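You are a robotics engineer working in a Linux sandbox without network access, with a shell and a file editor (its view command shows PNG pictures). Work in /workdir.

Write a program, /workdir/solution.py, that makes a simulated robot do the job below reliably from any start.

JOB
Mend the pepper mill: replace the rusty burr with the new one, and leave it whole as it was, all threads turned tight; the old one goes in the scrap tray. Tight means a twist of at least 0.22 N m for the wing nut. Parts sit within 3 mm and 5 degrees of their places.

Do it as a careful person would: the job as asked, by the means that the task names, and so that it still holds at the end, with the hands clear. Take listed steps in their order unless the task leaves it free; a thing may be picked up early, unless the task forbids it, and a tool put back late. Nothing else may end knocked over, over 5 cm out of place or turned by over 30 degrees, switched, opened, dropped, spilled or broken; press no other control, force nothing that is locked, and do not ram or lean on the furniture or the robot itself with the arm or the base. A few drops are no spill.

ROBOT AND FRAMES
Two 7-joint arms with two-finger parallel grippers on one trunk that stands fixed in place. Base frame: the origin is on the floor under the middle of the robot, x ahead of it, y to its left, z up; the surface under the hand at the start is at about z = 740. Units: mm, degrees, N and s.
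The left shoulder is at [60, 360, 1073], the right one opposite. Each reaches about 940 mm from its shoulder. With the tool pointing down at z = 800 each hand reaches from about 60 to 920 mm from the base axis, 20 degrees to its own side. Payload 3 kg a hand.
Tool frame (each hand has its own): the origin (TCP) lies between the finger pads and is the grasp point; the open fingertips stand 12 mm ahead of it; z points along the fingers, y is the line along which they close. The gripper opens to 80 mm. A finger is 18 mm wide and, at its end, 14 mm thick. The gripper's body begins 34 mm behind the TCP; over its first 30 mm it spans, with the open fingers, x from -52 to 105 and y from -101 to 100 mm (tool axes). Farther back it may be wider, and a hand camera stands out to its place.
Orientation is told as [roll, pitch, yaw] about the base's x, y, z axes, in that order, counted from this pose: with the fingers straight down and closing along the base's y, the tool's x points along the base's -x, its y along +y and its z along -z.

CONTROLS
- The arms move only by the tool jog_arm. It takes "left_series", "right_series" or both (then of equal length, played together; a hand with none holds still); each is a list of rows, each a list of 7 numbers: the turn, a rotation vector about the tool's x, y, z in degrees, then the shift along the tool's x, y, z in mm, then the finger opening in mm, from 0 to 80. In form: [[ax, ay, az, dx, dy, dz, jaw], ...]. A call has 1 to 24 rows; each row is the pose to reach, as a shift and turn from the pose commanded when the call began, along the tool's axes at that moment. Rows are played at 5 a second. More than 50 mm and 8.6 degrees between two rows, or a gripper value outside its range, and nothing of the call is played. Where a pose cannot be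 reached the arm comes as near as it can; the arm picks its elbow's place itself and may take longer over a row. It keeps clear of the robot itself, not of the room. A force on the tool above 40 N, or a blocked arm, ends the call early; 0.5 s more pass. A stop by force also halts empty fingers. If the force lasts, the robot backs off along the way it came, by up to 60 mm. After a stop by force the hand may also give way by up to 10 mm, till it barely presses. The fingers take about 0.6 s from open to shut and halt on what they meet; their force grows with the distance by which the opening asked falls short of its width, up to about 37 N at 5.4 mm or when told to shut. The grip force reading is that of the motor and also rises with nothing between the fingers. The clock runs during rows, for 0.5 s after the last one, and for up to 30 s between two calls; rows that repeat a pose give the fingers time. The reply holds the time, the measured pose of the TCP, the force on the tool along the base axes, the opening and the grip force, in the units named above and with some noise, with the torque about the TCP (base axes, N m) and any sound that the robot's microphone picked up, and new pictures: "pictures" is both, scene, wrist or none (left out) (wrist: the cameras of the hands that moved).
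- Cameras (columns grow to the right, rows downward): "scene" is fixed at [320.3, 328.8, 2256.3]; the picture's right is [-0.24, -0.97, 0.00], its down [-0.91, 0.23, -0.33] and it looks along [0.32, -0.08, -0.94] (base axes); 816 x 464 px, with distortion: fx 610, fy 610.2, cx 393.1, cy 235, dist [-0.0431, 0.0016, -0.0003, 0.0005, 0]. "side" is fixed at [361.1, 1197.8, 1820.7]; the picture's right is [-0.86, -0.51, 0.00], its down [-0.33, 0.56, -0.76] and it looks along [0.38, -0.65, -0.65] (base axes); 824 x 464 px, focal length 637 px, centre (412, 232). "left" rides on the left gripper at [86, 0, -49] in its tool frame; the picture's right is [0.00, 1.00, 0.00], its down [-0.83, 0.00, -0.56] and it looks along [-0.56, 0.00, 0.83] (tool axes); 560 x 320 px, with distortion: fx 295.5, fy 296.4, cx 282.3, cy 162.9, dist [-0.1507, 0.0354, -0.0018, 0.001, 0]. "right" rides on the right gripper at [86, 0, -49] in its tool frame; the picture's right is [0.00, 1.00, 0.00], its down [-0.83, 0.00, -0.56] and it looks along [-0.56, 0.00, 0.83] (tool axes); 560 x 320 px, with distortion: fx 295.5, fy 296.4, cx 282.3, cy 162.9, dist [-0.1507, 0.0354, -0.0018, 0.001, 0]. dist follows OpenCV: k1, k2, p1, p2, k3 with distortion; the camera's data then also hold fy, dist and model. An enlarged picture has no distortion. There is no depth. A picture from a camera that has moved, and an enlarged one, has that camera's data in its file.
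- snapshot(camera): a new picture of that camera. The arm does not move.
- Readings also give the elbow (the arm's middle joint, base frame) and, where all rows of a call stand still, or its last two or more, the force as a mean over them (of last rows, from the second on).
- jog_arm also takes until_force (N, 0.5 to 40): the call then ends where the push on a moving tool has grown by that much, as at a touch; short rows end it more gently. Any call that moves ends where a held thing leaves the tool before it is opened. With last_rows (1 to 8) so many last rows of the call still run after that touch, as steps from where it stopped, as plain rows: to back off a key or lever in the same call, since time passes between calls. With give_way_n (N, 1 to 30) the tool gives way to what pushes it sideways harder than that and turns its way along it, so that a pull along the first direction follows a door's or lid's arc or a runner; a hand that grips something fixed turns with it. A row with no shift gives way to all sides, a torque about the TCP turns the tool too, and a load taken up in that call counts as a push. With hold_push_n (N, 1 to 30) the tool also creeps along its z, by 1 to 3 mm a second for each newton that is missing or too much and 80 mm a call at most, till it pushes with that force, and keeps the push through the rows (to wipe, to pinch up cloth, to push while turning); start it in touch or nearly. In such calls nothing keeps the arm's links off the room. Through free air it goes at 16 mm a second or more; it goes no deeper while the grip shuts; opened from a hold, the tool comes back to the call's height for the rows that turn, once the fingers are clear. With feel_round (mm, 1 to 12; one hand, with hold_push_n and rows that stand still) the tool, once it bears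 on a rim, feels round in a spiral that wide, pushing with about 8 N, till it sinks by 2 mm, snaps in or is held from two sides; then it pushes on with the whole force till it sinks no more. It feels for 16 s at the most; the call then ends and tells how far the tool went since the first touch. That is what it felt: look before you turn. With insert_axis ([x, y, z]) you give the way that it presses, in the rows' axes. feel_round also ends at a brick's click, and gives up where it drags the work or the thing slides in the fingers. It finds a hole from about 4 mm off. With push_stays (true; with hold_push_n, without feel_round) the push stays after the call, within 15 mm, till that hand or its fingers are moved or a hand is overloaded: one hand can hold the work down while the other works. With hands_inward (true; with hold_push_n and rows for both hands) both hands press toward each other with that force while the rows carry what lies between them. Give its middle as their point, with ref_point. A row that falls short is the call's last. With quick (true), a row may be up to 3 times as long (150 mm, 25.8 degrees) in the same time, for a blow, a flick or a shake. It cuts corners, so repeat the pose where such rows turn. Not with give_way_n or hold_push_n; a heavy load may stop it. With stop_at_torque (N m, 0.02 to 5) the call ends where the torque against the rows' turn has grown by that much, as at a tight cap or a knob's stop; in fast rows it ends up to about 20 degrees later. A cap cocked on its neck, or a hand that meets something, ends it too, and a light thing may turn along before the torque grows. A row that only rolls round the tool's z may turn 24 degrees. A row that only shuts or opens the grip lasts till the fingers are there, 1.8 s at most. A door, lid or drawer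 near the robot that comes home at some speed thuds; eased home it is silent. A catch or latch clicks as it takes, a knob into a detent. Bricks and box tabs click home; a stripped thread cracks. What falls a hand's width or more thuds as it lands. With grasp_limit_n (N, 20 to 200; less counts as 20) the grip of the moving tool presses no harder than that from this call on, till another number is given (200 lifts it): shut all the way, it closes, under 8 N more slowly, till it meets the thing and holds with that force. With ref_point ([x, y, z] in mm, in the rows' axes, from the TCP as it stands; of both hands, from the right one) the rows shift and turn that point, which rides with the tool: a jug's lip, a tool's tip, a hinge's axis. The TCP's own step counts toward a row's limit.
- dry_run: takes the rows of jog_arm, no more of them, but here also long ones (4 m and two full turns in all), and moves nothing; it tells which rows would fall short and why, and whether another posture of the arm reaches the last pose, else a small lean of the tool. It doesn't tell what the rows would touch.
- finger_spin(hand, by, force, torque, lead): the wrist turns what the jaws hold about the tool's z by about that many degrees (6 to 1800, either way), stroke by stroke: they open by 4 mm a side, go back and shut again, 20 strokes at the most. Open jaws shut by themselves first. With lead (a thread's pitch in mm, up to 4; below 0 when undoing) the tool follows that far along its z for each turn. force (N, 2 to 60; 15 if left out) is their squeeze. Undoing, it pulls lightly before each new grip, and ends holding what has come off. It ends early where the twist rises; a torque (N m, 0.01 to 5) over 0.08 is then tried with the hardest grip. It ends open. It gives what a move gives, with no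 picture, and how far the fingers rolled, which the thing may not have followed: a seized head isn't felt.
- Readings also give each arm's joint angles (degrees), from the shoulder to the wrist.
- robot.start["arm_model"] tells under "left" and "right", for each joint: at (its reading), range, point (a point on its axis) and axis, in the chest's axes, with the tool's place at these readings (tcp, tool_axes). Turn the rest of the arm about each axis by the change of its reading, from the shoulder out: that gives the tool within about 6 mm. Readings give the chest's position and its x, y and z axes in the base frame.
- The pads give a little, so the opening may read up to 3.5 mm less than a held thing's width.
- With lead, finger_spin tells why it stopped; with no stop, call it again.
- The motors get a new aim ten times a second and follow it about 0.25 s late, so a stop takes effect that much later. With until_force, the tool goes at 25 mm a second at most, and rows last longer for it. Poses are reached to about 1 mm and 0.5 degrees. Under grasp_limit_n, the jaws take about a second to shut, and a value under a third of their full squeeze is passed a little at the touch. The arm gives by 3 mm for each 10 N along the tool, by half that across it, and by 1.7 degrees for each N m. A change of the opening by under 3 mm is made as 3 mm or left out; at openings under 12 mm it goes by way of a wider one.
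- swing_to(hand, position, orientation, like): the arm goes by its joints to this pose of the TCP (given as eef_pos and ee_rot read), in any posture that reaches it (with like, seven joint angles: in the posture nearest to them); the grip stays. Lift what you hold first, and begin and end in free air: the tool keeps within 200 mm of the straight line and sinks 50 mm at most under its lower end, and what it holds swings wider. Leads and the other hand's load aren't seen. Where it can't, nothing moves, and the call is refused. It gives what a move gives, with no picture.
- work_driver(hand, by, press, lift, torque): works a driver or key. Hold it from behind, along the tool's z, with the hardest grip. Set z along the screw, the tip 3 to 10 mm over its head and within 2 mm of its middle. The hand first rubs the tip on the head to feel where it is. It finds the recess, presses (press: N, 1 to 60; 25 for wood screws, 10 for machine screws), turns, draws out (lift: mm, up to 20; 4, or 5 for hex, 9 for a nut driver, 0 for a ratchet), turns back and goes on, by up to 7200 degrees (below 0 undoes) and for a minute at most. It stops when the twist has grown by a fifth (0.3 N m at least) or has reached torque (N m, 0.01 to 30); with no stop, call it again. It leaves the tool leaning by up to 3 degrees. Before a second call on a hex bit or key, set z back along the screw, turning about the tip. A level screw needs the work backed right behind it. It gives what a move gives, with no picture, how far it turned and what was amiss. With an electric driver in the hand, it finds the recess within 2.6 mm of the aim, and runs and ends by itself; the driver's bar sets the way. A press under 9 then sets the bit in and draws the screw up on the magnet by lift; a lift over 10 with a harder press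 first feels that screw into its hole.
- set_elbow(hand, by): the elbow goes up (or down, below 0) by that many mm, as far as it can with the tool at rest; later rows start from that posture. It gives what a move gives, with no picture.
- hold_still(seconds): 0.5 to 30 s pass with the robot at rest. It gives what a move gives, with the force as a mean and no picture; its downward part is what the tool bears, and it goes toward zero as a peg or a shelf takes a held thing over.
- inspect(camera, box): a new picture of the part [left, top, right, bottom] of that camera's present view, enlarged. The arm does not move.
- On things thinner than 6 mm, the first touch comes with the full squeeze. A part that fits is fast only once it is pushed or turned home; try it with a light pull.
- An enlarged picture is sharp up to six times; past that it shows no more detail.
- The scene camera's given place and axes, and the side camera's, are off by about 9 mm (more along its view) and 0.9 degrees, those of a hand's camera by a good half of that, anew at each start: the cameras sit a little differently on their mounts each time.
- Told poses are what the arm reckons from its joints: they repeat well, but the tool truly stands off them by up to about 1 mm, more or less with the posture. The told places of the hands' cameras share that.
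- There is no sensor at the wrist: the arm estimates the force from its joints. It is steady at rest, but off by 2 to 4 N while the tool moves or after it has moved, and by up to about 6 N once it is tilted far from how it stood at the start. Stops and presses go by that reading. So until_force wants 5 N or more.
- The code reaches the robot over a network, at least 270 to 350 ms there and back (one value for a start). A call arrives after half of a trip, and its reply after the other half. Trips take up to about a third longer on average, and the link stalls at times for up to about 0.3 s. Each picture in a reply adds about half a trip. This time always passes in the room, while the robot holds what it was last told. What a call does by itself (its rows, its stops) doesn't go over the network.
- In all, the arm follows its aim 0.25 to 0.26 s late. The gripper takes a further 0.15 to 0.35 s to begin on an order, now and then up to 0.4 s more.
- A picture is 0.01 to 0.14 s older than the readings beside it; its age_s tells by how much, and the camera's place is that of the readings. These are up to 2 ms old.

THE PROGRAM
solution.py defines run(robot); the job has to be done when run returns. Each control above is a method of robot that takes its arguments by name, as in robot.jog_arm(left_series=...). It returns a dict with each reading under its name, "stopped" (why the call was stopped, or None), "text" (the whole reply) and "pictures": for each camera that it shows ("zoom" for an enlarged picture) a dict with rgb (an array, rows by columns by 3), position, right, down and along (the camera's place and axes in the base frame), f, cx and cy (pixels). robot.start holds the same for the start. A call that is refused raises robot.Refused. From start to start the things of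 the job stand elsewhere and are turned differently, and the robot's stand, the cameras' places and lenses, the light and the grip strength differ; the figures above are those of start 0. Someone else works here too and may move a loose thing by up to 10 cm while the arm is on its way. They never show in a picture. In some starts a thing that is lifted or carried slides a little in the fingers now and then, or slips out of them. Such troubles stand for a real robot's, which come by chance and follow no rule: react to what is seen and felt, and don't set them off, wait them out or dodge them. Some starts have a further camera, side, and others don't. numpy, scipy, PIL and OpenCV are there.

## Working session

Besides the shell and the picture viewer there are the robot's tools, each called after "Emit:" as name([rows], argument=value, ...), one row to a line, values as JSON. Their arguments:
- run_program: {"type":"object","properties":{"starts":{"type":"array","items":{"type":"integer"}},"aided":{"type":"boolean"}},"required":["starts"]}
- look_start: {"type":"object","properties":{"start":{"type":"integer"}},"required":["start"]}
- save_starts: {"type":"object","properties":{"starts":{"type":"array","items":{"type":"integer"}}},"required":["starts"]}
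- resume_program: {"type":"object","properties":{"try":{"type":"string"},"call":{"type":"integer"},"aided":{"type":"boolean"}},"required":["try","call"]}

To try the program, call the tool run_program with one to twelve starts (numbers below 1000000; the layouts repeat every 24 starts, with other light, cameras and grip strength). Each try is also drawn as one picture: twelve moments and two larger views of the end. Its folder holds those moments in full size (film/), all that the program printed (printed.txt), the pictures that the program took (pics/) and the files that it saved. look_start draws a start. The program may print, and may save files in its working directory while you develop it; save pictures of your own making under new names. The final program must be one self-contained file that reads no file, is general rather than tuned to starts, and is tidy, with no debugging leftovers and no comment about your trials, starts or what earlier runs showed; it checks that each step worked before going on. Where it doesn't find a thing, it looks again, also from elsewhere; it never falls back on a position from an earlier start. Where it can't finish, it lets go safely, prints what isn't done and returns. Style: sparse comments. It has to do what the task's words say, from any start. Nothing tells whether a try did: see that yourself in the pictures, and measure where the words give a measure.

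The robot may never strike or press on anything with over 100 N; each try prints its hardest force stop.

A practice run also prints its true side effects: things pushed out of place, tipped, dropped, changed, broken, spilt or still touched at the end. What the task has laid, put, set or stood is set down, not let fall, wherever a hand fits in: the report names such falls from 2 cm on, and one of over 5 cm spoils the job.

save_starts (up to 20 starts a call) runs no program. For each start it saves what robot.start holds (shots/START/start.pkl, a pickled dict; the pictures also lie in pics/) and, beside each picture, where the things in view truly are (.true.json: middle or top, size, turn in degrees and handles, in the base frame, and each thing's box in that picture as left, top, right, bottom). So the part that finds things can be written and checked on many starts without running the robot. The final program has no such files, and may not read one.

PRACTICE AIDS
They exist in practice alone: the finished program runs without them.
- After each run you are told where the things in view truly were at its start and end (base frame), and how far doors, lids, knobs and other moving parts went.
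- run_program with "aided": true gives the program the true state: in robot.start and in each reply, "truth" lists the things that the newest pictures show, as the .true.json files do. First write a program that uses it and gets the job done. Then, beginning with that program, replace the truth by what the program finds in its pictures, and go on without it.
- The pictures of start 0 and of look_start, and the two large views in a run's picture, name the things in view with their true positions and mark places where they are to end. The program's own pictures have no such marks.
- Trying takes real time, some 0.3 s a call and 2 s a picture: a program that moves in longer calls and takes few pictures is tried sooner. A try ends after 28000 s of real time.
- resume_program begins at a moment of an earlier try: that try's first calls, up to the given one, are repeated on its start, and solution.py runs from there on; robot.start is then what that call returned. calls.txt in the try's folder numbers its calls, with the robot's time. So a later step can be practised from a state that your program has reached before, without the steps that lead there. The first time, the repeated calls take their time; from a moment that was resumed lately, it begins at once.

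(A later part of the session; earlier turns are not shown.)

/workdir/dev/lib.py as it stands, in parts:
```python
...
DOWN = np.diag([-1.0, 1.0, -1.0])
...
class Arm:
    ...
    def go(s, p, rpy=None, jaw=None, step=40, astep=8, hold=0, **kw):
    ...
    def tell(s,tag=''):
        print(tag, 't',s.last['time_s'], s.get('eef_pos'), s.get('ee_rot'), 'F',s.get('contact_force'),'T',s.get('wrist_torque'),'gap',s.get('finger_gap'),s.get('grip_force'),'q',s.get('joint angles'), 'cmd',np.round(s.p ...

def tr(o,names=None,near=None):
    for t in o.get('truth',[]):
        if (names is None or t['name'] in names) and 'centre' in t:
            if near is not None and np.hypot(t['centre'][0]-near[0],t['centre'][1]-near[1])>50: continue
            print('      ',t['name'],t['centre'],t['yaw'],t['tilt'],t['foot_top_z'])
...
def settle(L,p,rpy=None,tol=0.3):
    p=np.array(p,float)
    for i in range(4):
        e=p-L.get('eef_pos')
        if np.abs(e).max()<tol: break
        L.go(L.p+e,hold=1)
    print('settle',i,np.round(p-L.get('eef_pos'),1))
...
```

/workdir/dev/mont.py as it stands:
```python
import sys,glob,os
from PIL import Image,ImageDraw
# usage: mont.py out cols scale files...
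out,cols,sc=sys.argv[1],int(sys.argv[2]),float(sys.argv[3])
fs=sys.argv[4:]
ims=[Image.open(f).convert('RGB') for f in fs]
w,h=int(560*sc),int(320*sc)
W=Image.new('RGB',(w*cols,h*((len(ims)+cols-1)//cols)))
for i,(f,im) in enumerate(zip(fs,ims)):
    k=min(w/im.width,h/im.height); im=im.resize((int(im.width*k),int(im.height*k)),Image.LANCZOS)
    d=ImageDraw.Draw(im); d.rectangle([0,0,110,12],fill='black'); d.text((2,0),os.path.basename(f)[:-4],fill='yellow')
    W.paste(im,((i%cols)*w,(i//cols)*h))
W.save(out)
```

```bash
cd /workdir; d=$(ls -d runs/* | tail -1); echo $d; cut -c1-200 $d/printed.txt | head -50; ls $d/pics/*.png | xargs -n1 basename | tr '\n' ' '; python3 dev/mont.py /tmp/a.png 3 1 $(ls $d/pics/*.png | tail -14 | sed -n '2p;3p;5p;6p;8p;10p;12p;13p;14p')
```

```text
runs/010_start0
 t 315.5 [691.2 119.2 885.8] [ -0.5 -55.9   0.6] F [-1.5  0.2 -2.7] T [ 0.09 -0.28  0.02] gap 79.5 0.0 q [ 79.1  65.5 -68.7 121.7 -29.3 -29.5  88.9] cmd [690. 120. 885.]
 t 317.9 [690.9 120.1 920.6] [ -0.4 -55.9   0.5] F [ 0.1  1.1 -3.4] T [ 0.03 -0.51 -0.05] gap 79.5 0.2 q [ 80.   59.4 -70.3 123.  -32.7 -27.2  86.8] cmd [690. 120. 920.]
 t 339.0 [ 601.    79.9 1000.8] [-0.1 -0.1  0.2] F [ 0.8  0.2 -1.2] T [ 0.03  0.23 -0.03] gap 49.6 0.1 q [ 23.   14.4   4.6 110.4  -1.4  55.1  28.5] cmd [ 600.   80. 1000.]
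 t 342.6 [ 599.8 -200.4 1079.8] [ -0.3 -56.2  90.2] F [-4.7  0.9 -4.5] T [ 0.46 -0.45 -0.42] gap 79.9 0.1 q [  12.2    3.5  -11.   121.5   62.5   70.7 -119.9] cmd [ 600. -200. 1080.]
 t 346.8 [ 601.1   79.8 1000.5] [ 0.   0.3 90.2] F [ 0.1  0.8 -1.1] T [-0.29  0.12  0.22] gap 49.6 0.1 q [ 31.1  14.4  -4.  110.4   1.5  55.1 116.5] cmd [ 600.   80. 1000.]
 t 350.6 [601.2  80.2 999.5] [ 2.000e-01 -1.000e-01  1.332e+02] F [ 0.5 -0.5  0.1] T [ 0.13 -0.05  0.16] gap 19.6 0.1 q [  90.6   87.4 -104.6  104.    83.8  103.7  118.7] cmd [ 600.   80. 1000.]
164_left.png 165_zoom.png 166_zoom.png 167_left.png 168_zoom.png 170_left.png 172_left.png 173_left.png 174_left.png 175_left.png 177_right.png 179_zoom.png 181_zoom.png 183_zoom.png 
```

View /tmp/a.png

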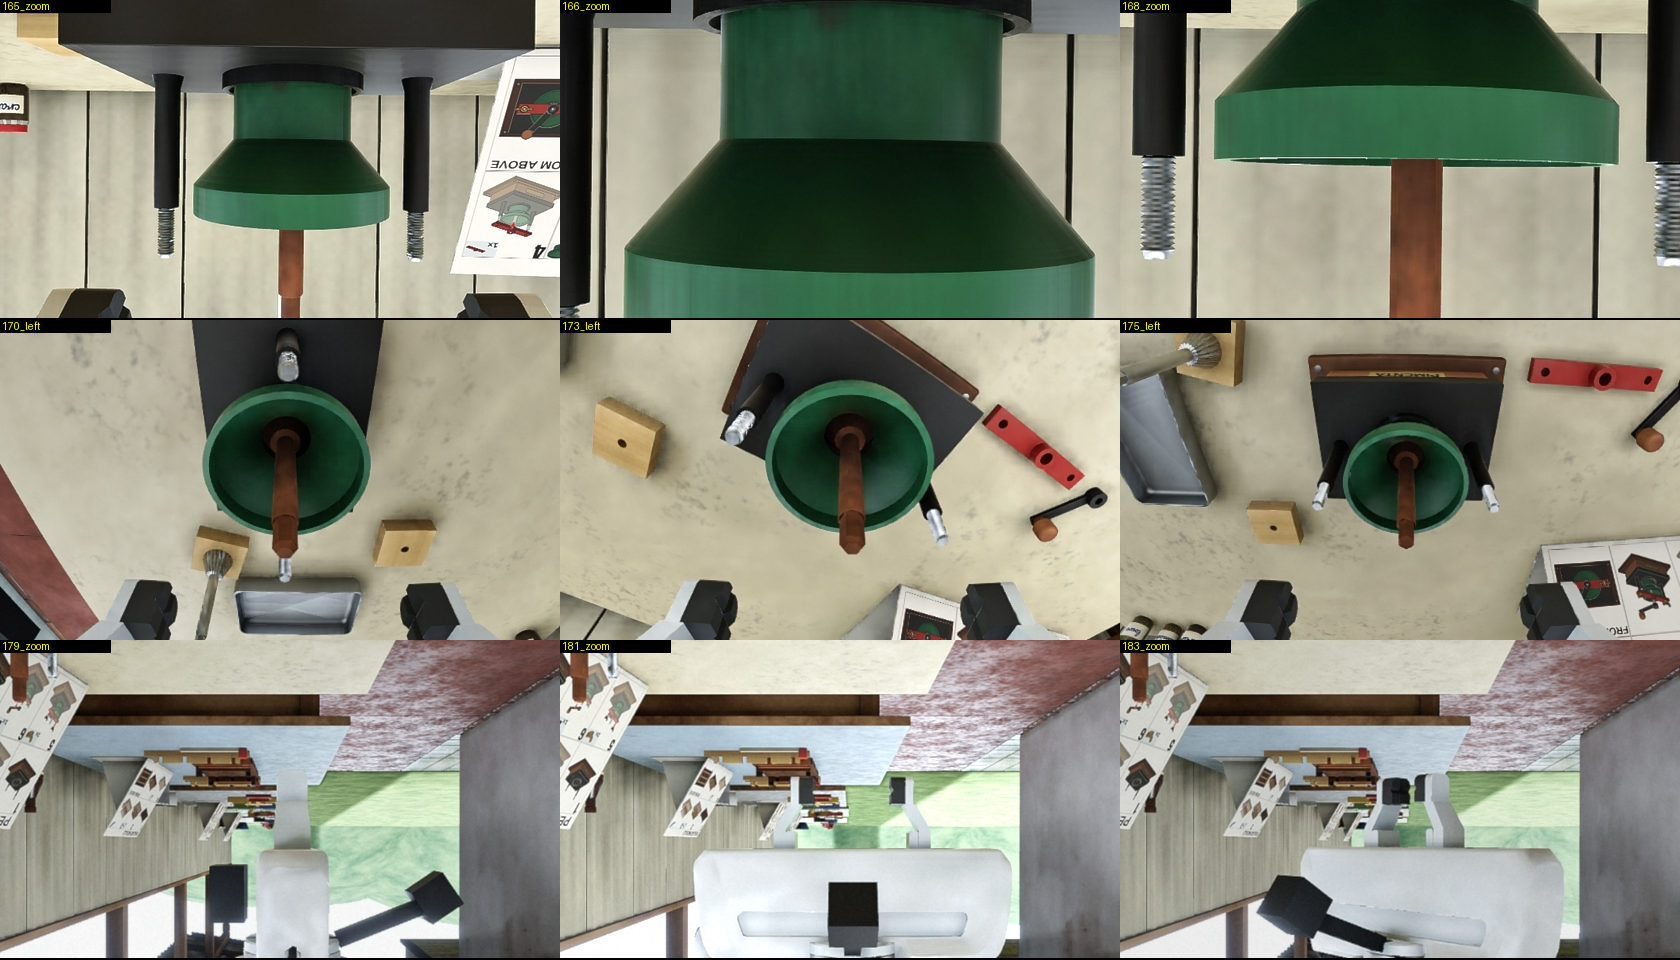

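```bash
cd /workdir; cat dev/lib.py > solution.py; cat >> solution.py <<'E'

def run(robot):
    L=Arm(robot,'left'); R=Arm(robot,'right'); L.jaw=18
    L.go([720,180,980],[0,0,-90]); L.tell()
    L.go([756,122,950],[0,-45,-90],hold=1,pictures='wrist'); L.tell(); settle(L,[756,122,950])
    L.go(L.p+[0,0,-72],step=4,until_force=5,hold=1,pictures='wrist'); L.tell('at rim')
    robot.inspect(camera='side',box=[440,170,530,260])
    L.go(L.p,jaw=0,hold=2,pictures='wrist'); L.tell('grip')
    o=L.go(L.p+[0,0,20],step=3,hold=1,pictures='wrist'); L.tell('lift'); tr(o,['green hopper','rusty burr'])
    o=L.go(L.p+[0,0,115],step=8,hold=1,pictures='wrist'); L.tell('lift'); tr(o,['green hopper','rusty burr'])
    robot.inspect(camera='side',box=[420,100,560,240])
    o=L.go(L.p+[0,0,-115],step=8,hold=1,until_force=5,pictures='wrist'); L.tell('back'); tr(o,['green hopper','rusty burr'])
    o=L.go(L.p+[0,0,-24],step=2,hold=1,until_force=5,pictures='wrist'); L.tell('back'); tr(o,['green hopper','rusty burr'])
    o=L.go(L.p+[0,0,135],step=8,hold=1,pictures='wrist'); L.tell('lift'); tr(o,['green hopper','rusty burr'])
    L.go([560,230,L.p[2]]); L.go([560,230,825],hold=1); o=L.go([560,230,800],step=2,until_force=5,pictures='wrist'); L.tell('park'); tr(o,['green hopper'])
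    L.go(L.p,jaw=18,hold=2); o=L.go(L.p+[0,0,40],step=8,hold=1,pictures='wrist'); tr(o,['green hopper'])
    L.go([600,230,1000],[0,0,-90],jaw=40)
    L.go([790,120,970],[0,0,0],hold=1,pictures='wrist')
    L.go([770,125,960],[0,-45,-10],hold=1,pictures='wrist'); L.tell()
E
```

```text
(no output)
```

Emit:
resume_program(try="009_start0", call=125, aided=true)

```text
start 0: the program ran to its end; ended at 370 s after 23 calls; force stops 0; side effects: none; picture: runs/011_start0/film.png
truly, at the start (base frame, mm): burr middle [716.0, -80.0, 813.0], turned -107.0 degrees; green hopper middle [800.0, 120.0, 840.0], turned -90.0 degrees; red bridge middle [800.0, 120.0, 883.0], turned -90.0 degrees; crank middle [833.0, 101.0, 927.0], turned -30.0 degrees; wing nut middle [800.0, 180.0, 892.0], turned -90.0 degrees; wing nut middle [800.0, 60.0, 892.0], turned -90.0 degrees; rusty burr middle [800.0, 120.0, 861.0], turned -90.0 degrees; scrap tray top [820.0, -195.0, 744.0], turned -90.0 degrees; spindle block middle [716.0, -80.0, 750.0], turned -107.0 degrees; scrap tray middle [820.0, -195.0, 754.0], turned -90.0 degrees
truly, at the end (base frame, mm): burr middle [716.0, -80.0, 813.0], turned -107.0 degrees; green hopper middle [604.0, 227.0, 772.0], turned -89.0 degrees; red bridge middle [741.0, 320.0, 751.0], turned -90.0 degrees; crank middle [774.0, 421.0, 757.0], turned -30.0 degrees; wing nut middle [619.0, 420.0, 750.0], turned 1.0 degrees; wing nut middle [620.0, 331.0, 750.0], turned 1.0 degrees; rusty burr middle [800.0, 120.0, 861.0], turned -90.0 degrees; scrap tray top [820.0, -195.0, 744.0], turned -90.0 degrees; spindle block middle [716.0, -80.0, 750.0], turned -107.0 degrees; spindle block middle [950.0, -60.0, 750.0],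 turned -90.0 degrees; scrap tray middle [820.0, -195.0, 754.0], turned -90.0 degrees
.   0.7] T [ 0.21 -0.2   0.14] gap 4.1 36.7 q [  -6.4   47.3   22.7   86.9   39.2   48.  -108.2] cmd [754.7 121.9 877.4]
lift t 331.1 [755.5 122.4 897.5] [  0.  -45.3 -89.9] F [-0.2  0.7 -6.6] T [0.07 0.   0.05] gap 4.1 36.8 q [  -6.9   45.2   23.1   87.7   39.4   48.7 -107.5] cmd [754.7 121.9 897.4]
       green hopper [799.0, 120.0, 859.0] -89.0 1 [826.0, 892.0]
       rusty burr [800.0, 120.0, 861.0] -90.0 0 [793.0, 929.0]
lift t 335.3 [ 755.5  122.4 1013. ] [  0.  -45.3 -89.9] F [-1.  -0.2 -6.6] T [ 0.07 -0.09  0.05] gap 4.1 36.6 q [  -6.6   35.3   21.8   86.6   39.    57.3 -100.3] cmd [ 754.7  121.9 1012.4]
       green hopper [799.0, 120.0, 974.0] -89.0 1 [941.0, 1007.0]
       rusty burr [800.0, 120.0, 861.0] -90.0 0 [793.0, 929.0]
back t 341.7 [755.3 122.2 897.7] [  0.  -45.3 -89.9] F [-1.9  0.3 -4.5] T [0.15 0.03 0.36] gap 4.1 36.5 q [  -6.2   45.    22.3   87.7   40.1   48.9 -107.8] cmd [754.7 121.9 897.4]
       green hopper [799.0, 120.0, 859.0] -89.0 1 [826.0, 892.0]
       rusty burr [800.0, 120.0, 861.0] -90.0 0 [793.0, 929.0]
STOP stopped in row 12 (left hand): the force on the tool changed by as much as was asked; the commanded pose now lies on the row's line, as far along as the tool got
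back t 345.1 [755.9 122.  878.1] [  0.3 -45.2 -90.1] F [ 0.   0.  -2.8] T [ 0.2  -0.22  0.33] gap 4.1 37.2 q [  -6.1   47.1   22.3   87.2   40.    47.6 -109. ] cmd [755.9 122.  878.1]
       green hopper [800.0, 120.0, 840.0] -89.0 0 [808.0, 872.0]
       rusty burr [800.0, 120.0, 861.0] -90.0 0 [793.0, 929.0]
lift t 349.7 [ 756.3  121.9 1013.6] [  0.1 -45.3 -89.9] F [-2.3 -0.3 -5.1] T [ 0.13 -0.15  0.17] gap 4.1 36.7 q [ -7.5  35.6  23.1  86.4  38.   57.  -99.8] cmd [ 755.9  122.  1013.1]
       green hopper [800.0, 119.0, 975.0] -90.0 1 [942.0, 1008.0]
       rusty burr [800.0, 120.0, 861.0] -90.0 0 [793.0, 929.0]
STOP stopped in row 10 (left hand): the force on the tool changed by as much as was asked; the commanded pose now lies on the row's line, as far along as the tool got
park t 356.9 [559.8 229.5 810.6] [  0.3 -45.2 -90. ] F [-1.1  1.  -3.7] T [-0.02 -0.25  0.22] gap 4.1 37.1 q [ -18.5   28.    23.5  129.8   61.7   39.9 -141.8] cmd [559.8 229.5 810.6]
       green hopper [604.0, 227.0, 772.0] -89.0 0 [740.0, 804.0]
       green hopper [604.0, 227.0, 772.0] -89.0 0 [740.0, 804.0]
 t 369.2 [769.9 124.8 959.1] [  0.  -44.8  -9.9] F [-0.4 -0.5 -2.3] T [ 0.19 -0.42  0.04] gap 40.0 0.1 q [ 31.8  33.2 -17.6 108.7 -20.6  -5.4  32.2] cmd [770. 125. 960.]
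```

```bash
cd /workdir; d=$(ls -d runs/* | tail -1); echo $d; cut -c1-200 $d/printed.txt | head -16; ls $d/pics/*.png | xargs -n1 basename | tr '\n' ' '; python3 dev/mont.py /tmp/a.png 3 1 $(ls $d/pics/*.png | tail -14 | sed -n '1p;3p;4p;5p;6p;7p;12p;13p;14p')
```

```text
runs/011_start0
 t 313.8 [720.6 180.7 980.8] [  0.   -0.2 -89.9] F [ 0.   1.7 -1.2] T [-0.09  0.13  0.06] gap 17.8 0.1 q [ 13.2  28.6   2.3  91.9  -1.1  59.5 -74.1] cmd [720. 180. 980.]
 t 316.0 [757.4 122.  950.4] [ -0.2 -45.1 -89.7] F [-1.2  1.   0.4] T [ 0.   -0.29  0.21] gap 17.8 0.0 q [  -6.6   40.6   22.4   87.2   38.9   52.7 -103.8] cmd [756. 122. 950.]
settle 3 [ 0.3 -0.3 -0.2]
at rim t 325.9 [755.7 122.3 878. ] [ -0.2 -45.1 -89.7] F [-0.9  0.5  0.4] T [ 0.17 -0.32  0.18] gap 17.8 0.1 q [  -6.4   47.3   22.8   87.    39.3   47.8 -108.4] cmd [754.7 121.9 877.4]
grip t 328.4 [755.7 122.2 878.1] [ -0.5 -45.1 -89.6] F [-1.   0.   0.7] T [ 0.21 -0.2   0.14] gap 4.1 36.7 q [  -6.4   47.3   22.7   86.9   39.2   48.  -108.2] cmd [754.7 121.9 877.4]
lift t 331.1 [755.5 122.4 897.5] [  0.  -45.3 -89.9] F [-0.2  0.7 -6.6] T [0.07 0.   0.05] gap 4.1 36.8 q [  -6.9   45.2   23.1   87.7   39.4   48.7 -107.5] cmd [754.7 121.9 897.4]
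       green hopper [799.0, 120.0, 859.0] -89.0 1 [826.0, 892.0]
       rusty burr [800.0, 120.0, 861.0] -90.0 0 [793.0, 929.0]
lift t 335.3 [ 755.5  122.4 1013. ] [  0.  -45.3 -89.9] F [-1.  -0.2 -6.6] T [ 0.07 -0.09  0.05] gap 4.1 36.6 q [  -6.6   35.3   21.8   86.6   39.    57.3 -100.3] cmd [ 754.7  121.9 1012.4]
       green hopper [799.0, 120.0, 974.0] -89.0 1 [941.0, 1007.0]
       rusty burr [800.0, 120.0, 861.0] -90.0 0 [793.0, 929.0]
back t 341.7 [755.3 122.2 897.7] [  0.  -45.3 -89.9] F [-1.9  0.3 -4.5] T [0.15 0.03 0.36] gap 4.1 36.5 q [  -6.2   45.    22.3   87.7   40.1   48.9 -107.8] cmd [754.7 121.9 897.4]
       green hopper [799.0, 120.0, 859.0] -89.0 1 [826.0, 892.0]
       rusty burr [800.0, 120.0, 861.0] -90.0 0 [793.0, 929.0]
STOP stopped in row 12 (left hand): the force on the tool changed by as much as was asked; the commanded pose now lies on the row's line, as far along as the tool got
back t 345.1 [755.9 122.  878.1] [  0.3 -45.2 -90.1] F [ 0.   0.  -2.8] T [ 0.2  -0.22  0.33] gap 4.1 37.2 q [  -6.1   47.1   22.3   87.2   40.    47.6 -109. ] cmd [755.9 122.  878.1]
165_left.png 170_left.png 172_zoom.png 173_left.png 174_left.png 175_left.png 176_zoom.png 177_left.png 178_left.png 180_left.png 183_left.png 185_left.png 188_left.png 189_left.png 
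```

View /tmp/a.png

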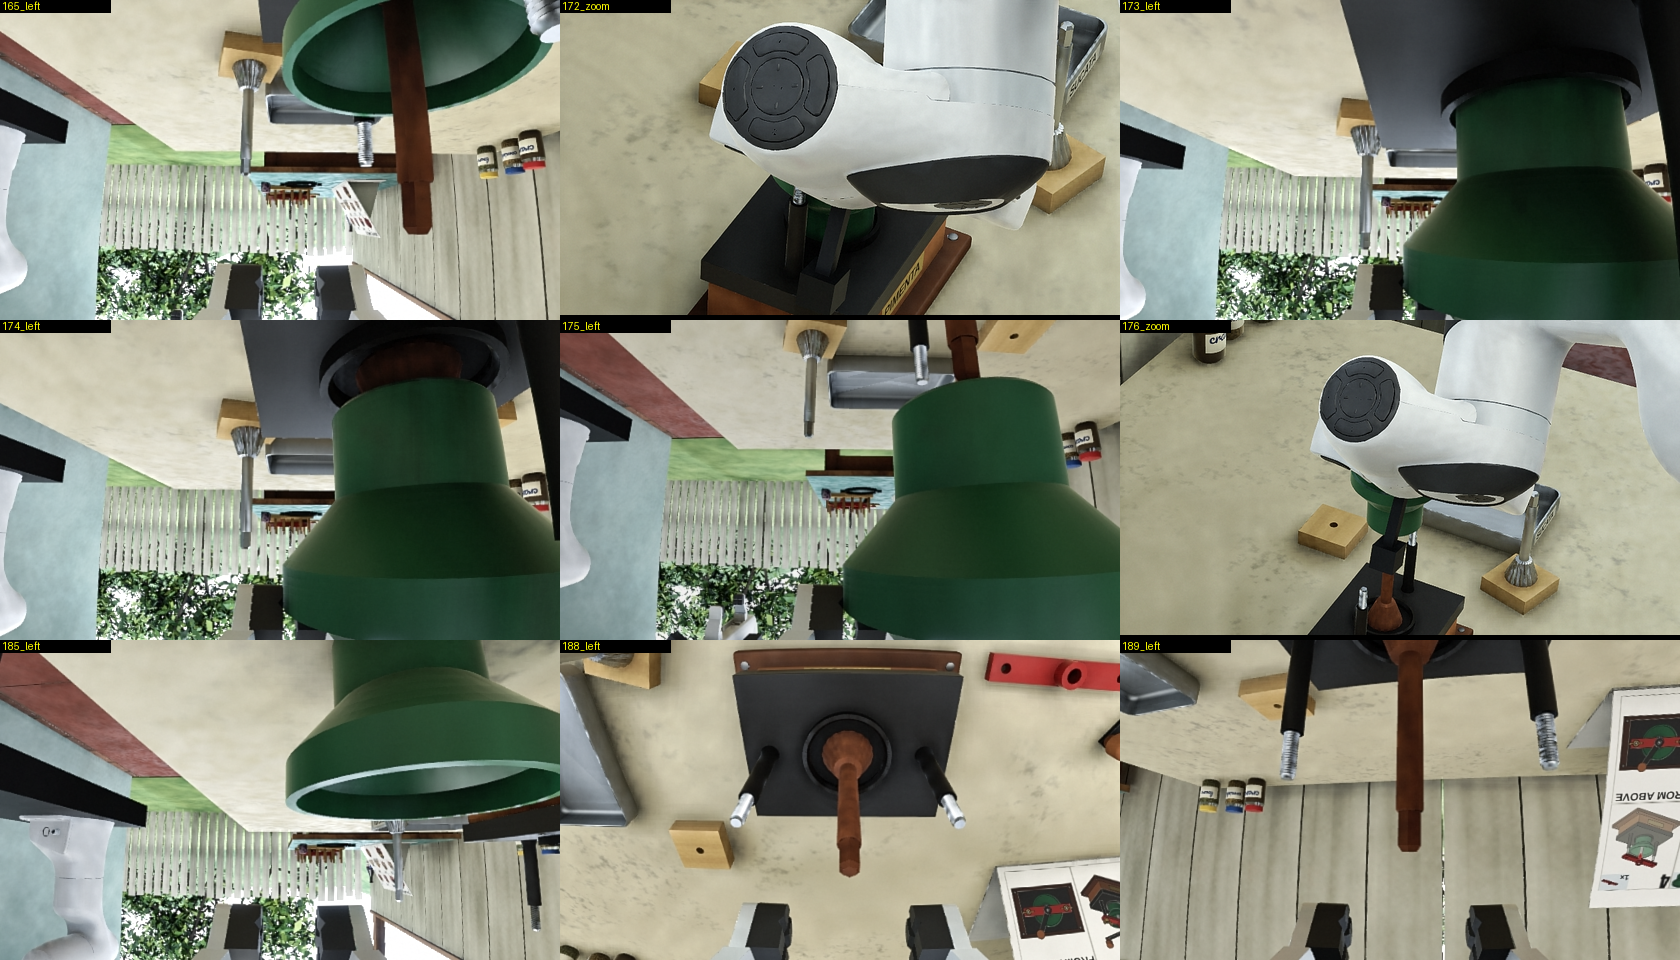

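```bash
cd /workdir
tail -4 runs/011_start0/calls.txt; cat dev/lib.py > solution.py; cat >> solution.py <<'E'

def run(robot):
    L=Arm(robot,'left'); R=Arm(robot,'right'); L.jaw=40
    L.go([800,120,960],[0,0,0],hold=1,pictures='wrist')
    L.go([800,120,920],step=5,hold=1); settle(L,[800,120,920])
    L.go(L.p,jaw=0,hold=2,pictures='wrist'); L.tell('grip')
    o=L.go(L.p+[0,0,25],step=3,hold=1,pictures='wrist'); tr(o,['rusty burr'])
    o=L.go([790,120,1045],step=10,hold=1,pictures='wrist'); tr(o,['rusty burr']); L.tell()
    L.go([640,120,1060],[0,0,-90]); L.tell()
    o=L.go([600,20,1000],[0,-90,-90],hold=1,pictures='wrist'); L.tell(); tr(o,['rusty burr'])
    o=R.go([600,-40,1080],[0,-15,90],jaw=40,hold=1,pictures='wrist'); R.tell()
    o=R.go([600,-40,1003],[0,-15,90],step=8,hold=1,pictures='wrist'); R.tell()
    R.go(R.p,jaw=0,hold=2,pictures='both'); R.tell('rgrip'); L.tell()
    L.go(L.p,jaw=40,hold=2); L.go(L.p+[0,60,0],step=15); 
    o=R.go([700,-195,950],[0,-15,0],hold=1,pictures='wrist'); tr(o,['rusty burr']); R.tell()
    o=R.go([815,-195,800],[0,-15,0],hold=1,pictures='wrist'); tr(o,['rusty burr']); R.tell()
    o=R.go([815,-195,750],step=2,until_force=5,pictures='wrist'); tr(o,['rusty burr']); R.tell()
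    R.go(R.p,jaw=36,hold=2); o=R.go(R.p+[-10,0,80],step=15,hold=1,pictures='wrist'); tr(o,['rusty burr'])
    R.go([570,-330,1050],[0,0,0])
    L.go([620,100,1050],[0,0,-90]); L.go([760,120,1000],[0,0,0],hold=1,pictures='wrist')
    robot.inspect(camera='left',box=[220,80,340,150])
    # new burr
    b=np.array([716,-80.]); yaw=-34
    u=np.array([np.cos(np.radians(yaw)),np.sin(np.radians(yaw)),0])
    g=np.array([*b,842.])
    L.go(g-u*60+[0,0,130],[0,-45,yaw],jaw=40)
    o=L.go(g-u*40+[0,0,10],hold=1,pictures='wrist'); L.tell()
    L.go(g,step=8,hold=1); settle(L,g)
    L.go(L.p,jaw=0,hold=2,pictures='wrist'); L.tell('grip')
    o=L.go(L.p+[0,0,30],step=3,hold=1,pictures='wrist'); tr(o,['burr','spindle block'])
    L.go([700,-40,1010]); L.go([780,120,1010],[0,-45,-10]); 
    o=L.go([800,120,915],hold=1,pictures='wrist'); tr(o,['burr']); settle(L,[800,120,912]); 
    o=L.go(L.p,hold=1,pictures='wrist'); tr(o,['burr']); L.tell()
    o=L.go(L.p+[0,0,-27],step=2,until_force=6,pictures='wrist'); tr(o,['burr']); L.tell('in')
E
```

```text
145 361.0 s jog_arm
146 363.3 s jog_arm
147 366.8 s jog_arm
148 369.2 s jog_arm
```

Emit:
resume_program(try="011_start0", call=147, aided=true)

```text
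start 0: the program ran to its end; ended at 462 s after 40 calls; force stops 0; side effects: mill burr is still touched; mill old burr was dropped, not set down; picture: runs/012_start0/film.png
truly, at the start (base frame, mm): burr middle [716.0, -80.0, 813.0], turned -107.0 degrees; green hopper middle [800.0, 120.0, 840.0], turned -90.0 degrees; red bridge middle [800.0, 120.0, 883.0], turned -90.0 degrees; crank middle [833.0, 101.0, 927.0], turned -30.0 degrees; wing nut middle [800.0, 180.0, 892.0], turned -90.0 degrees; wing nut middle [800.0, 60.0, 892.0], turned -90.0 degrees; rusty burr middle [800.0, 120.0, 861.0], turned -90.0 degrees; scrap tray top [820.0, -195.0, 744.0], turned -90.0 degrees; spindle block middle [716.0, -80.0, 750.0], turned -107.0 degrees; scrap tray middle [820.0, -195.0, 754.0], turned -90.0 degrees
truly, at the end (base frame, mm): burr middle [800.0, 120.0, 861.0], turned -83.0 degrees; green hopper middle [604.0, 227.0, 772.0], turned -89.0 degrees; red bridge middle [741.0, 320.0, 751.0], turned -90.0 degrees; crank middle [774.0, 421.0, 757.0], turned -30.0 degrees; wing nut middle [619.0, 420.0, 750.0], turned 1.0 degrees; wing nut middle [620.0, 331.0, 750.0], turned 1.0 degrees; rusty burr middle [600.0, 63.0, 753.0], turned -179.0 degrees; scrap tray top [820.0, -195.0, 744.0], turned -90.0 degrees; spindle block middle [716.0, -81.0, 750.0], turned -107.0 degrees; spindle block middle [950.0, -60.0, 750.0], turned -90.0 degrees; scrap tray middle [820.0, -195.0, 754.0], turned -90.0 degrees
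 -0.32 -0.18] gap 0.0 28.5 q [ 14.6  14.8  14.2 112.4  13.3  46.8 -70.6] cmd [ 600.  -40. 1003.]
 t 387.8 [600.8  20.  999.8] [-176.6  -90.    87. ] F [-1.8  0.8 -1.3] T [ 0.24 -0.38  0.47] gap 11.1 37.0 q [ -16.9   29.6   35.8  117.6   92.8   67.4 -145.3] cmd [ 600.   20. 1000.]
       rusty burr [600.0, 63.0, 753.0] -179.0 97 [726.0, 780.0]
 t 404.1 [ 700.1 -195.1  950.5] [  0.2 -15.3   0.1] F [-1.3 -0.1 -0.5] T [ 0.09 -0.23 -0.03] gap 0.0 28.2 q [ 24.4  21.5  -9.9 113.3  -0.5  30.8  16. ] cmd [ 700. -195.  950.]
       rusty burr [600.0, 63.0, 753.0] -179.0 97 [726.0, 780.0]
 t 406.4 [ 814.7 -195.2  799.8] [  0.1 -14.9   0.2] F [-0.7 -0.1 -0.9] T [ 0.12 -0.25 -0.12] gap 0.0 28.7 q [17.8 54.5 -6.4 80.6  3.1 30.6 12.1] cmd [ 815. -195.  800.]
STOP stopped in row 5 (right hand): the force on the tool changed by as much as was asked; the commanded pose now lies on the row's line, as far along as the tool got
       rusty burr [600.0, 63.0, 753.0] -179.0 97 [726.0, 780.0]
 t 413.2 [ 815.2 -195.3  758. ] [  0.1 -15.    0.2] F [-2.1  0.6 -0.4] T [ 0.11 -0.45 -0.03] gap 0.0 28.8 q [17.4 59.8 -6.  77.6  3.1 28.2 12.3] cmd [ 815.2 -195.3  758. ]
       rusty burr [600.0, 63.0, 753.0] -179.0 97 [726.0, 780.0]
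 t 434.3 [683.9 -57.4 851.3] [  0. -45. -34.] F [-0.4 -0.5 -1.5] T [ 0.26 -0.46  0.26] gap 40.0 0.0 q [ 36.2  46.4  -6.1 104.4 -16.3 -16.4  17.3] cmd [682.8 -57.6 852. ]
settle 3 [ 0.   0.  -0.4]
grip t 443.6 [715.9 -80.3 841.6] [  0.1 -45.  -34.1] F [-1.2  0.5 -2.1] T [ 0.04 -0.66  0.01] gap 11.8 36.7 q [ 34.   52.5  -3.3  93.4 -16.6 -11.4  16.6] cmd [715.3 -80.2 842.2]
       burr [716.0, -81.0, 843.0] -107.0 0 [775.0, 911.0]
       spindle block [716.0, -81.0, 750.0] -107.0 0 [740.0, 760.0]
       spindle block [950.0, -60.0, 750.0] -90.0 0 [740.0, 760.0]
       burr [800.0, 120.0, 886.0] -83.0 0 [818.0, 954.0]
settle 3 [ 0.  -0.1 -0.2]
       burr [800.0, 120.0, 883.0] -83.0 0 [815.0, 952.0]
 t 457.4 [800.  120.1 912.1] [ -0.1 -45.   -9.7] F [-0.9 -0.3 -2.7] T [ 0.13 -0.39  0.13] gap 11.8 37.0 q [ 29.7  42.7 -15.6 100.5 -13.9  -6.7  27.1] cmd [799.4 120.5 912.7]
STOP stopped in row 14 (left hand): the force on the tool changed by as much as was asked; the commanded pose now lies on the row's line, as far along as the tool got
       burr [800.0, 120.0, 861.0] -83.0 0 [793.0, 929.0]
in t 461.5 [800.  120.5 889.5] [  0.  -45.   -9.8] F [ 0.2 -0.9 -0.4] T [ 0.19 -0.21  0.21] gap 11.5 37.2 q [ 30.3  45.5 -16.3  99.7 -13.2  -8.6  27.5] cmd [800.  120.5 889.5]
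```

```bash
cd /workdir; d=$(ls -d runs/* | tail -1); echo $d; cut -c1-200 $d/printed.txt | head -16; ls $d/pics/*.png | xargs -n1 basename | tr '\n' ' '; tail -3 $d/calls.txt
```

```text
runs/012_start0
settle 1 [-0.3 -0.1  0.1]
grip t 374.4 [800.3 120.1 919.9] [ 0.  -0.2  0.3] F [-0.6 -0.1 -0.1] T [ 0.18 -0.09  0.17] gap 11.1 37.1 q [16.4 53.4  2.8 58.9 -2.4 67.5 19.2] cmd [799.8 119.9 919.3]
       rusty burr [800.0, 120.0, 886.0] -90.0 0 [818.0, 954.0]
       rusty burr [789.0, 120.0, 986.0] -90.0 0 [918.0, 1054.0]
 t 380.9 [ 790.2  120.  1044.6] [ 0.  -0.2  0.3] F [ 0.8 -0.3 -2.8] T [0.07 0.15 0.  ] gap 10.7 36.9 q [16.7 47.2  2.9 51.4 -2.2 81.2 19.3] cmd [ 790.  120. 1045.]
 t 384.3 [ 640.4  119.7 1059.9] [  0.2   0.1 -89.5] F [ 1.   0.5 -2.6] T [ 0.12 -0.03 -0.04] gap 11.1 37.0 q [  6.5  14.9  17.7 101.4  -5.2  64.3 -63.7] cmd [ 640.  120. 1060.]
 t 387.8 [600.8  20.  999.8] [-176.6  -90.    87. ] F [-1.8  0.8 -1.3] T [ 0.24 -0.38  0.47] gap 11.1 37.0 q [ -16.9   29.6   35.8  117.6   92.8   67.4 -145.3] cmd [ 600.   20. 1000.]
       rusty burr [601.0, -7.0, 953.0] 180.0 19 [883.0, 1024.0]
 t 391.5 [ 599.9  -40.  1080. ] [ -0.1 -15.1  90.2] F [-2.3  0.3 -1.2] T [ 0.1  -0.5  -0.14] gap 40.0 0.1 q [ 14.4  10.   13.9 107.   13.   56.8 -68.8] cmd [ 600.  -40. 1080.]
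 t 394.7 [ 600.2  -39.7 1002.5] [  0.  -15.1  90.1] F [-1.8  1.  -2.2] T [ 0.05 -0.33 -0.17] gap 40.0 0.0 q [ 14.6  14.8  14.2 112.4  13.3  46.8 -70.6] cmd [ 600.  -40. 1003.]
rgrip t 396.7 [ 600.3  -39.8 1002.6] [  0.  -15.1  90.1] F [-1.7  1.  -2.2] T [ 0.04 -0.32 -0.18] gap 0.0 28.5 q [ 14.6  14.8  14.2 112.4  13.3  46.8 -70.6] cmd [ 600.  -40. 1003.]
 t 387.8 [600.8  20.  999.8] [-176.6  -90.    87. ] F [-1.8  0.8 -1.3] T [ 0.24 -0.38  0.47] gap 11.1 37.0 q [ -16.9   29.6   35.8  117.6   92.8   67.4 -145.3] cmd [ 600.   20. 1000.]
       rusty burr [600.0, 63.0, 753.0] -179.0 97 [726.0, 780.0]
 t 404.1 [ 700.1 -195.1  950.5] [  0.2 -15.3   0.1] F [-1.3 -0.1 -0.5] T [ 0.09 -0.23 -0.03] gap 0.0 28.2 q [ 24.4  21.5  -9.9 113.3  -0.5  30.8  16. ] cmd [ 700. -195.  950.]
       rusty burr [600.0, 63.0, 753.0] -179.0 97 [726.0, 780.0]
 t 406.4 [ 814.7 -195.2  799.8] [  0.1 -14.9   0.2] F [-0.7 -0.1 -0.9] T [ 0.12 -0.25 -0.12] gap 0.0 28.7 q [17.8 54.5 -6.4 80.6  3.1 30.6 12.1] cmd [ 815. -195.  800.]
189_left.png 190_left.png 193_left.png 194_left.png 195_left.png 198_left.png 199_right.png 200_right.png 201_right.png 201_scene.png 204_right.png 205_right.png 207_right.png 209_right.png 213_left.png 214_zoom.png 216_left.png 222_left.png 224_left.png 227_left.png 231_left.png 232_left.png 185 456.1 s jog_arm
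186 457.4 s jog_arm
187 461.5 s jog_arm
```

```bash
cd /workdir
cat dev/lib.py > solution.py; cat >> solution.py <<'E'

def run(robot):
    L=Arm(robot,'left'); R=Arm(robot,'right'); L.jaw=40
    L.go([560,400,1050],[0,0,0])
    R.go([640,0,1020],[0,-30,5],jaw=36); R.tell()
    R.go([740,115,960],[0,-60,5],hold=1,pictures='wrist'); R.tell()
    R.go([760,117,865],[0,-60,5],step=15,hold=1,until_force=8,pictures='wrist'); R.tell()
    R.go([798,120,856],step=5,hold=1,until_force=8); settle(R,[798,120,856]); R.tell()
    R.go(R.p,jaw=0,hold=2,pictures='both'); R.tell('grip')
    o=R.go(R.p+[0,0,30],step=3,hold=1,pictures='wrist'); tr(o,['rusty burr']); R.tell()
    o=R.go([760,110,1000],step=15,hold=1,pictures='wrist'); tr(o,['rusty burr']); R.tell()
    o=R.go([740,-195,1000],[0,-45,0]); R.tell()
    o=R.go([760,-195,980],[0,0,0],hold=1,pictures='wrist'); tr(o,['rusty burr']); R.tell()
    o=R.go([780,-195,950],[0,15,90]); R.tell()
    o=R.go([800,-195,900],[0,33,180],hold=1,pictures='wrist'); tr(o,['rusty burr']); R.tell()
    o=R.go([830,-195,790],hold=1,pictures='wrist'); tr(o,['rusty burr']); R.tell()
    o=R.go([830,-195,750],step=2,until_force=5,pictures='wrist'); tr(o,['rusty burr']); R.tell()
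    R.go(R.p,jaw=36,hold=2); o=R.go(R.p+[-30,0,80],step=15,hold=1,pictures='wrist'); tr(o,['rusty burr'])
    R.go([700,-260,1000],[0,0,90]); R.go([570,-330,1050],[0,0,0])
    L.go([760,120,1000],[0,0,0],hold=1,pictures='wrist')
    robot.inspect(camera='left',box=[220,80,340,150])
    b=np.array([716,-80.]); yaw=-34
    u=np.array([np.cos(np.radians(yaw)),np.sin(np.radians(yaw)),0])
    g=np.array([*b,842.])
    L.go(g-u*60+[0,0,130],[0,-45,yaw],jaw=40)
    o=L.go(g-u*40+[0,0,10],hold=1,pictures='wrist'); L.tell()
    L.go(g,step=8,hold=1); settle(L,g)
    L.go(L.p,jaw=0,hold=2,pictures='wrist'); L.tell('grip')
    o=L.go(L.p+[0,0,30],step=3,hold=1,pictures='wrist'); tr(o,['burr'])
    L.go([700,-40,1010]); L.go([780,120,1010],[0,-45,-10]); 
    o=L.go([800,120,915],hold=1,pictures='wrist'); tr(o,['burr']); settle(L,[800,120,912]); 
    o=L.go(L.p+[0,0,-27],step=2,until_force=6,pictures='wrist'); tr(o,['burr']); L.tell('in')
    L.go(L.p,jaw=36,hold=2); L.go(L.p+[-30,5,30],step=10); L.go([720,160,1000],[0,0,-45],hold=1,pictures='wrist')
    L.go([560,230,900],[0,-45,-90],jaw=18,hold=1,pictures='wrist'); L.go([560,229.5,810.6],step=8,hold=1); settle(L,[560,229.5,810.6])
    L.go(L.p,jaw=0,hold=2); o=L.go(L.p+[0,0,20],step=4); L.go([600,229,1020]); o=L.go([756,122,1015],hold=1,pictures='wrist'); tr(o,['green hopper']); settle(L,[756,122,1012])
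    o=L.go(L.p+[0,0,-110],step=8,until_force=5,pictures='wrist');tr(o,['green hopper'])
    o=L.go(L.p+[0,0,-30],step=2,until_force=5,pictures='wrist');tr(o,['green hopper']); L.tell('hopper')
    L.go(L.p,jaw=18,hold=2); L.go(L.p+[0,0,70],step=8); L.go([740,250,970],[0,0,-90],jaw=46,hold=1,pictures='wrist')
    L.go([740.5,319.5,830],hold=1,pictures='wrist'); L.go([740.5,319.5,765],step=8,hold=1); settle(L,[740.5,319.5,765]); L.go(L.p,jaw=0,hold=2)
    L.go([740,320,970],step=20); o=L.go([800,120,965],hold=1,pictures='wrist'); tr(o,['red bridge']); settle(L,[800,120,962])
    o=L.go(L.p+[0,0,-35],step=3,until_force=5,pictures='wrist');tr(o,['red bridge']); L.tell('bridge')
    o=L.go([*L.p[:2],893],step=2,until_force=5,pictures='wrist');tr(o,['red bridge']); L.tell('bridge')
    L.go(L.p,jaw=46,hold=2); L.go([800,120,970],step=15,hold=1,pictures='wrist')
    L.go([619.5,420,965],[0,0,0]); L.go([619.5,420,810],hold=1,pictures='wrist'); L.go([619.5,420,755.5],step=8,hold=1); settle(L,[619.5,420,755.5]); L.go(L.p,jaw=0,hold=2)
    L.go([620,420,965],step=20); L.go([800,180,965],[0,0,90]); o=L.go([800,180,920],hold=1,pictures='wrist'); tr(o,['wing nut'],[800,180]); settle(L,[800,180,917])
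    o=L.go(L.p+[0,0,-15],step=1,until_force=5,pictures='wrist');tr(o,['wing nut'],[800,180]); L.tell('nut')
E
```

```text
(no output)
```

Emit:
resume_program(try="011_start0", call=147, aided=true)

```text
start 0: the program ran to its end; ended at 557 s after 83 calls; force stops 0; side effects: none; picture: runs/013_start0/film.png
truly, at the start (base frame, mm): burr middle [716.0, -80.0, 813.0], turned -107.0 degrees; green hopper middle [800.0, 120.0, 840.0], turned -90.0 degrees; red bridge middle [800.0, 120.0, 883.0], turned -90.0 degrees; crank middle [833.0, 101.0, 927.0], turned -30.0 degrees; wing nut middle [800.0, 180.0, 892.0], turned -90.0 degrees; wing nut middle [800.0, 60.0, 892.0], turned -90.0 degrees; rusty burr middle [800.0, 120.0, 861.0], turned -90.0 degrees; scrap tray top [820.0, -195.0, 744.0], turned -90.0 degrees; spindle block middle [716.0, -80.0, 750.0], turned -107.0 degrees; scrap tray middle [820.0, -195.0, 754.0], turned -90.0 degrees
truly, at the end (base frame, mm): burr middle [800.0, 120.0, 861.0], turned -83.0 degrees; green hopper middle [800.0, 119.0, 840.0], turned -90.0 degrees; red bridge middle [800.0, 120.0, 883.0], turned -90.0 degrees; crank middle [774.0, 421.0, 757.0], turned -30.0 degrees; wing nut middle [619.0, 421.0, 750.0], turned 2.0 degrees; wing nut middle [620.0, 331.0, 750.0], turned 1.0 degrees; rusty burr middle [825.0, -200.0, 757.0], turned 91.0 degrees; scrap tray top [820.0, -195.0, 744.0], turned -90.0 degrees; spindle block middle [716.0, -80.0, 750.0], turned -107.0 degrees; spindle block middle [950.0, -60.0, 750.0], turned -90.0 degrees; scrap tray middle [820.0, -195.0, 754.0], turned -90.0 degrees
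 ] T [ 0.28 -0.49  0.15] gap 11.8 37.2 q [ 34.2  52.5  -3.5  93.4 -16.4 -11.5  16.6] cmd [715.4 -79.4 841.6]
       burr [716.0, -80.0, 843.0] -107.0 0 [775.0, 911.0]
       burr [800.0, 120.0, 887.0] -83.0 0 [819.0, 955.0]
settle 1 [0.3 0.1 0.3]
STOP stopped in row 14 (left hand): the force on the tool changed by as much as was asked; the commanded pose now lies on the row's line, as far along as the tool got
       burr [800.0, 120.0, 861.0] -83.0 0 [793.0, 929.0]
in t 452.8 [800.1 120.  890. ] [  0.1 -45.1  -9.8] F [-0.7 -0.5 -1.6] T [ 0.   -0.33  0.09] gap 11.8 36.9 q [ 30.5  45.6 -16.5  99.6 -12.8  -8.7  27.3] cmd [800.1 120.  890. ]
settle 3 [-0.7  0.5 -0.4]
       green hopper [800.0, 120.0, 975.0] -90.0 1 [942.0, 1008.0]
settle 1 [ 0.3  0.  -0.1]
       green hopper [799.0, 119.0, 862.0] -90.0 1 [829.0, 895.0]
STOP stopped in row 15 (left hand): the force on the tool changed by as much as was asked; the commanded pose now lies on the row's line, as far along as the tool got
       green hopper [800.0, 119.0, 840.0] -90.0 0 [808.0, 872.0]
hopper t 489.5 [756.1 121.2 878.9] [  0.2 -45.1 -90.3] F [ 0.   0.1 -3.2] T [ 0.03 -0.11  0.12] gap 3.7 36.6 q [-19.4  53.1  40.1  88.4  20.6  42.6 -99.2] cmd [756.1 121.2 878.9]
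settle 1 [-0.3  0.1  0.2]
       red bridge [801.0, 120.0, 950.0] -90.0 0 [939.0, 961.0]
settle 3 [ 0.1 -0.2  0.3]
       red bridge [800.0, 120.0, 912.0] -90.0 0 [901.0, 923.0]
bridge t 517.1 [799.6 119.9 926.9] [ -0.2   0.2 -89.9] F [ 0.5  0.3 -1.6] T [0.   0.09 0.05] gap 23.7 37.7 q [  7.9  54.6  18.1  57.6 -15.7  70.1 -65.8] cmd [799.4 120.  927.2]
STOP stopped in row 18 (left hand): the force on the tool changed by as much as was asked; the commanded pose now lies on the row's line, as far along as the tool got
       red bridge [800.0, 120.0, 883.0] -90.0 0 [872.0, 894.0]
bridge t 521.9 [799.3 119.9 897.8] [ -0.2   0.2 -89.9] F [ 0.8 -0.3 -1. ] T [0.02 0.22 0.05] gap 23.7 37.5 q [  7.9  56.3  17.7  59.  -16.   67.1 -65.6] cmd [799.3 119.9 897.8]
settle 3 [-0.4  0.2  0.3]
STOP stopped in row 8 (left hand): the held thing left the tool; the commanded pose is now the measured one
settle 3 [-0.5 -0.2 -0.4]
STOP stopped in row 14 (left hand): the force on the tool changed by as much as was asked; the commanded pose now lies on the row's line, as far along as the tool got
nut t 556.5 [800.8 179.6 906.8] [ 0.1  0.  89.9] F [ 1.4 -0.5  1.8] T [0.02 0.29 0.11] gap 0.0 26.8 q [ 18.4  50.1  -7.3  66.9   6.3  63.5 100.8] cmd [800.8 179.6 906.8]
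```

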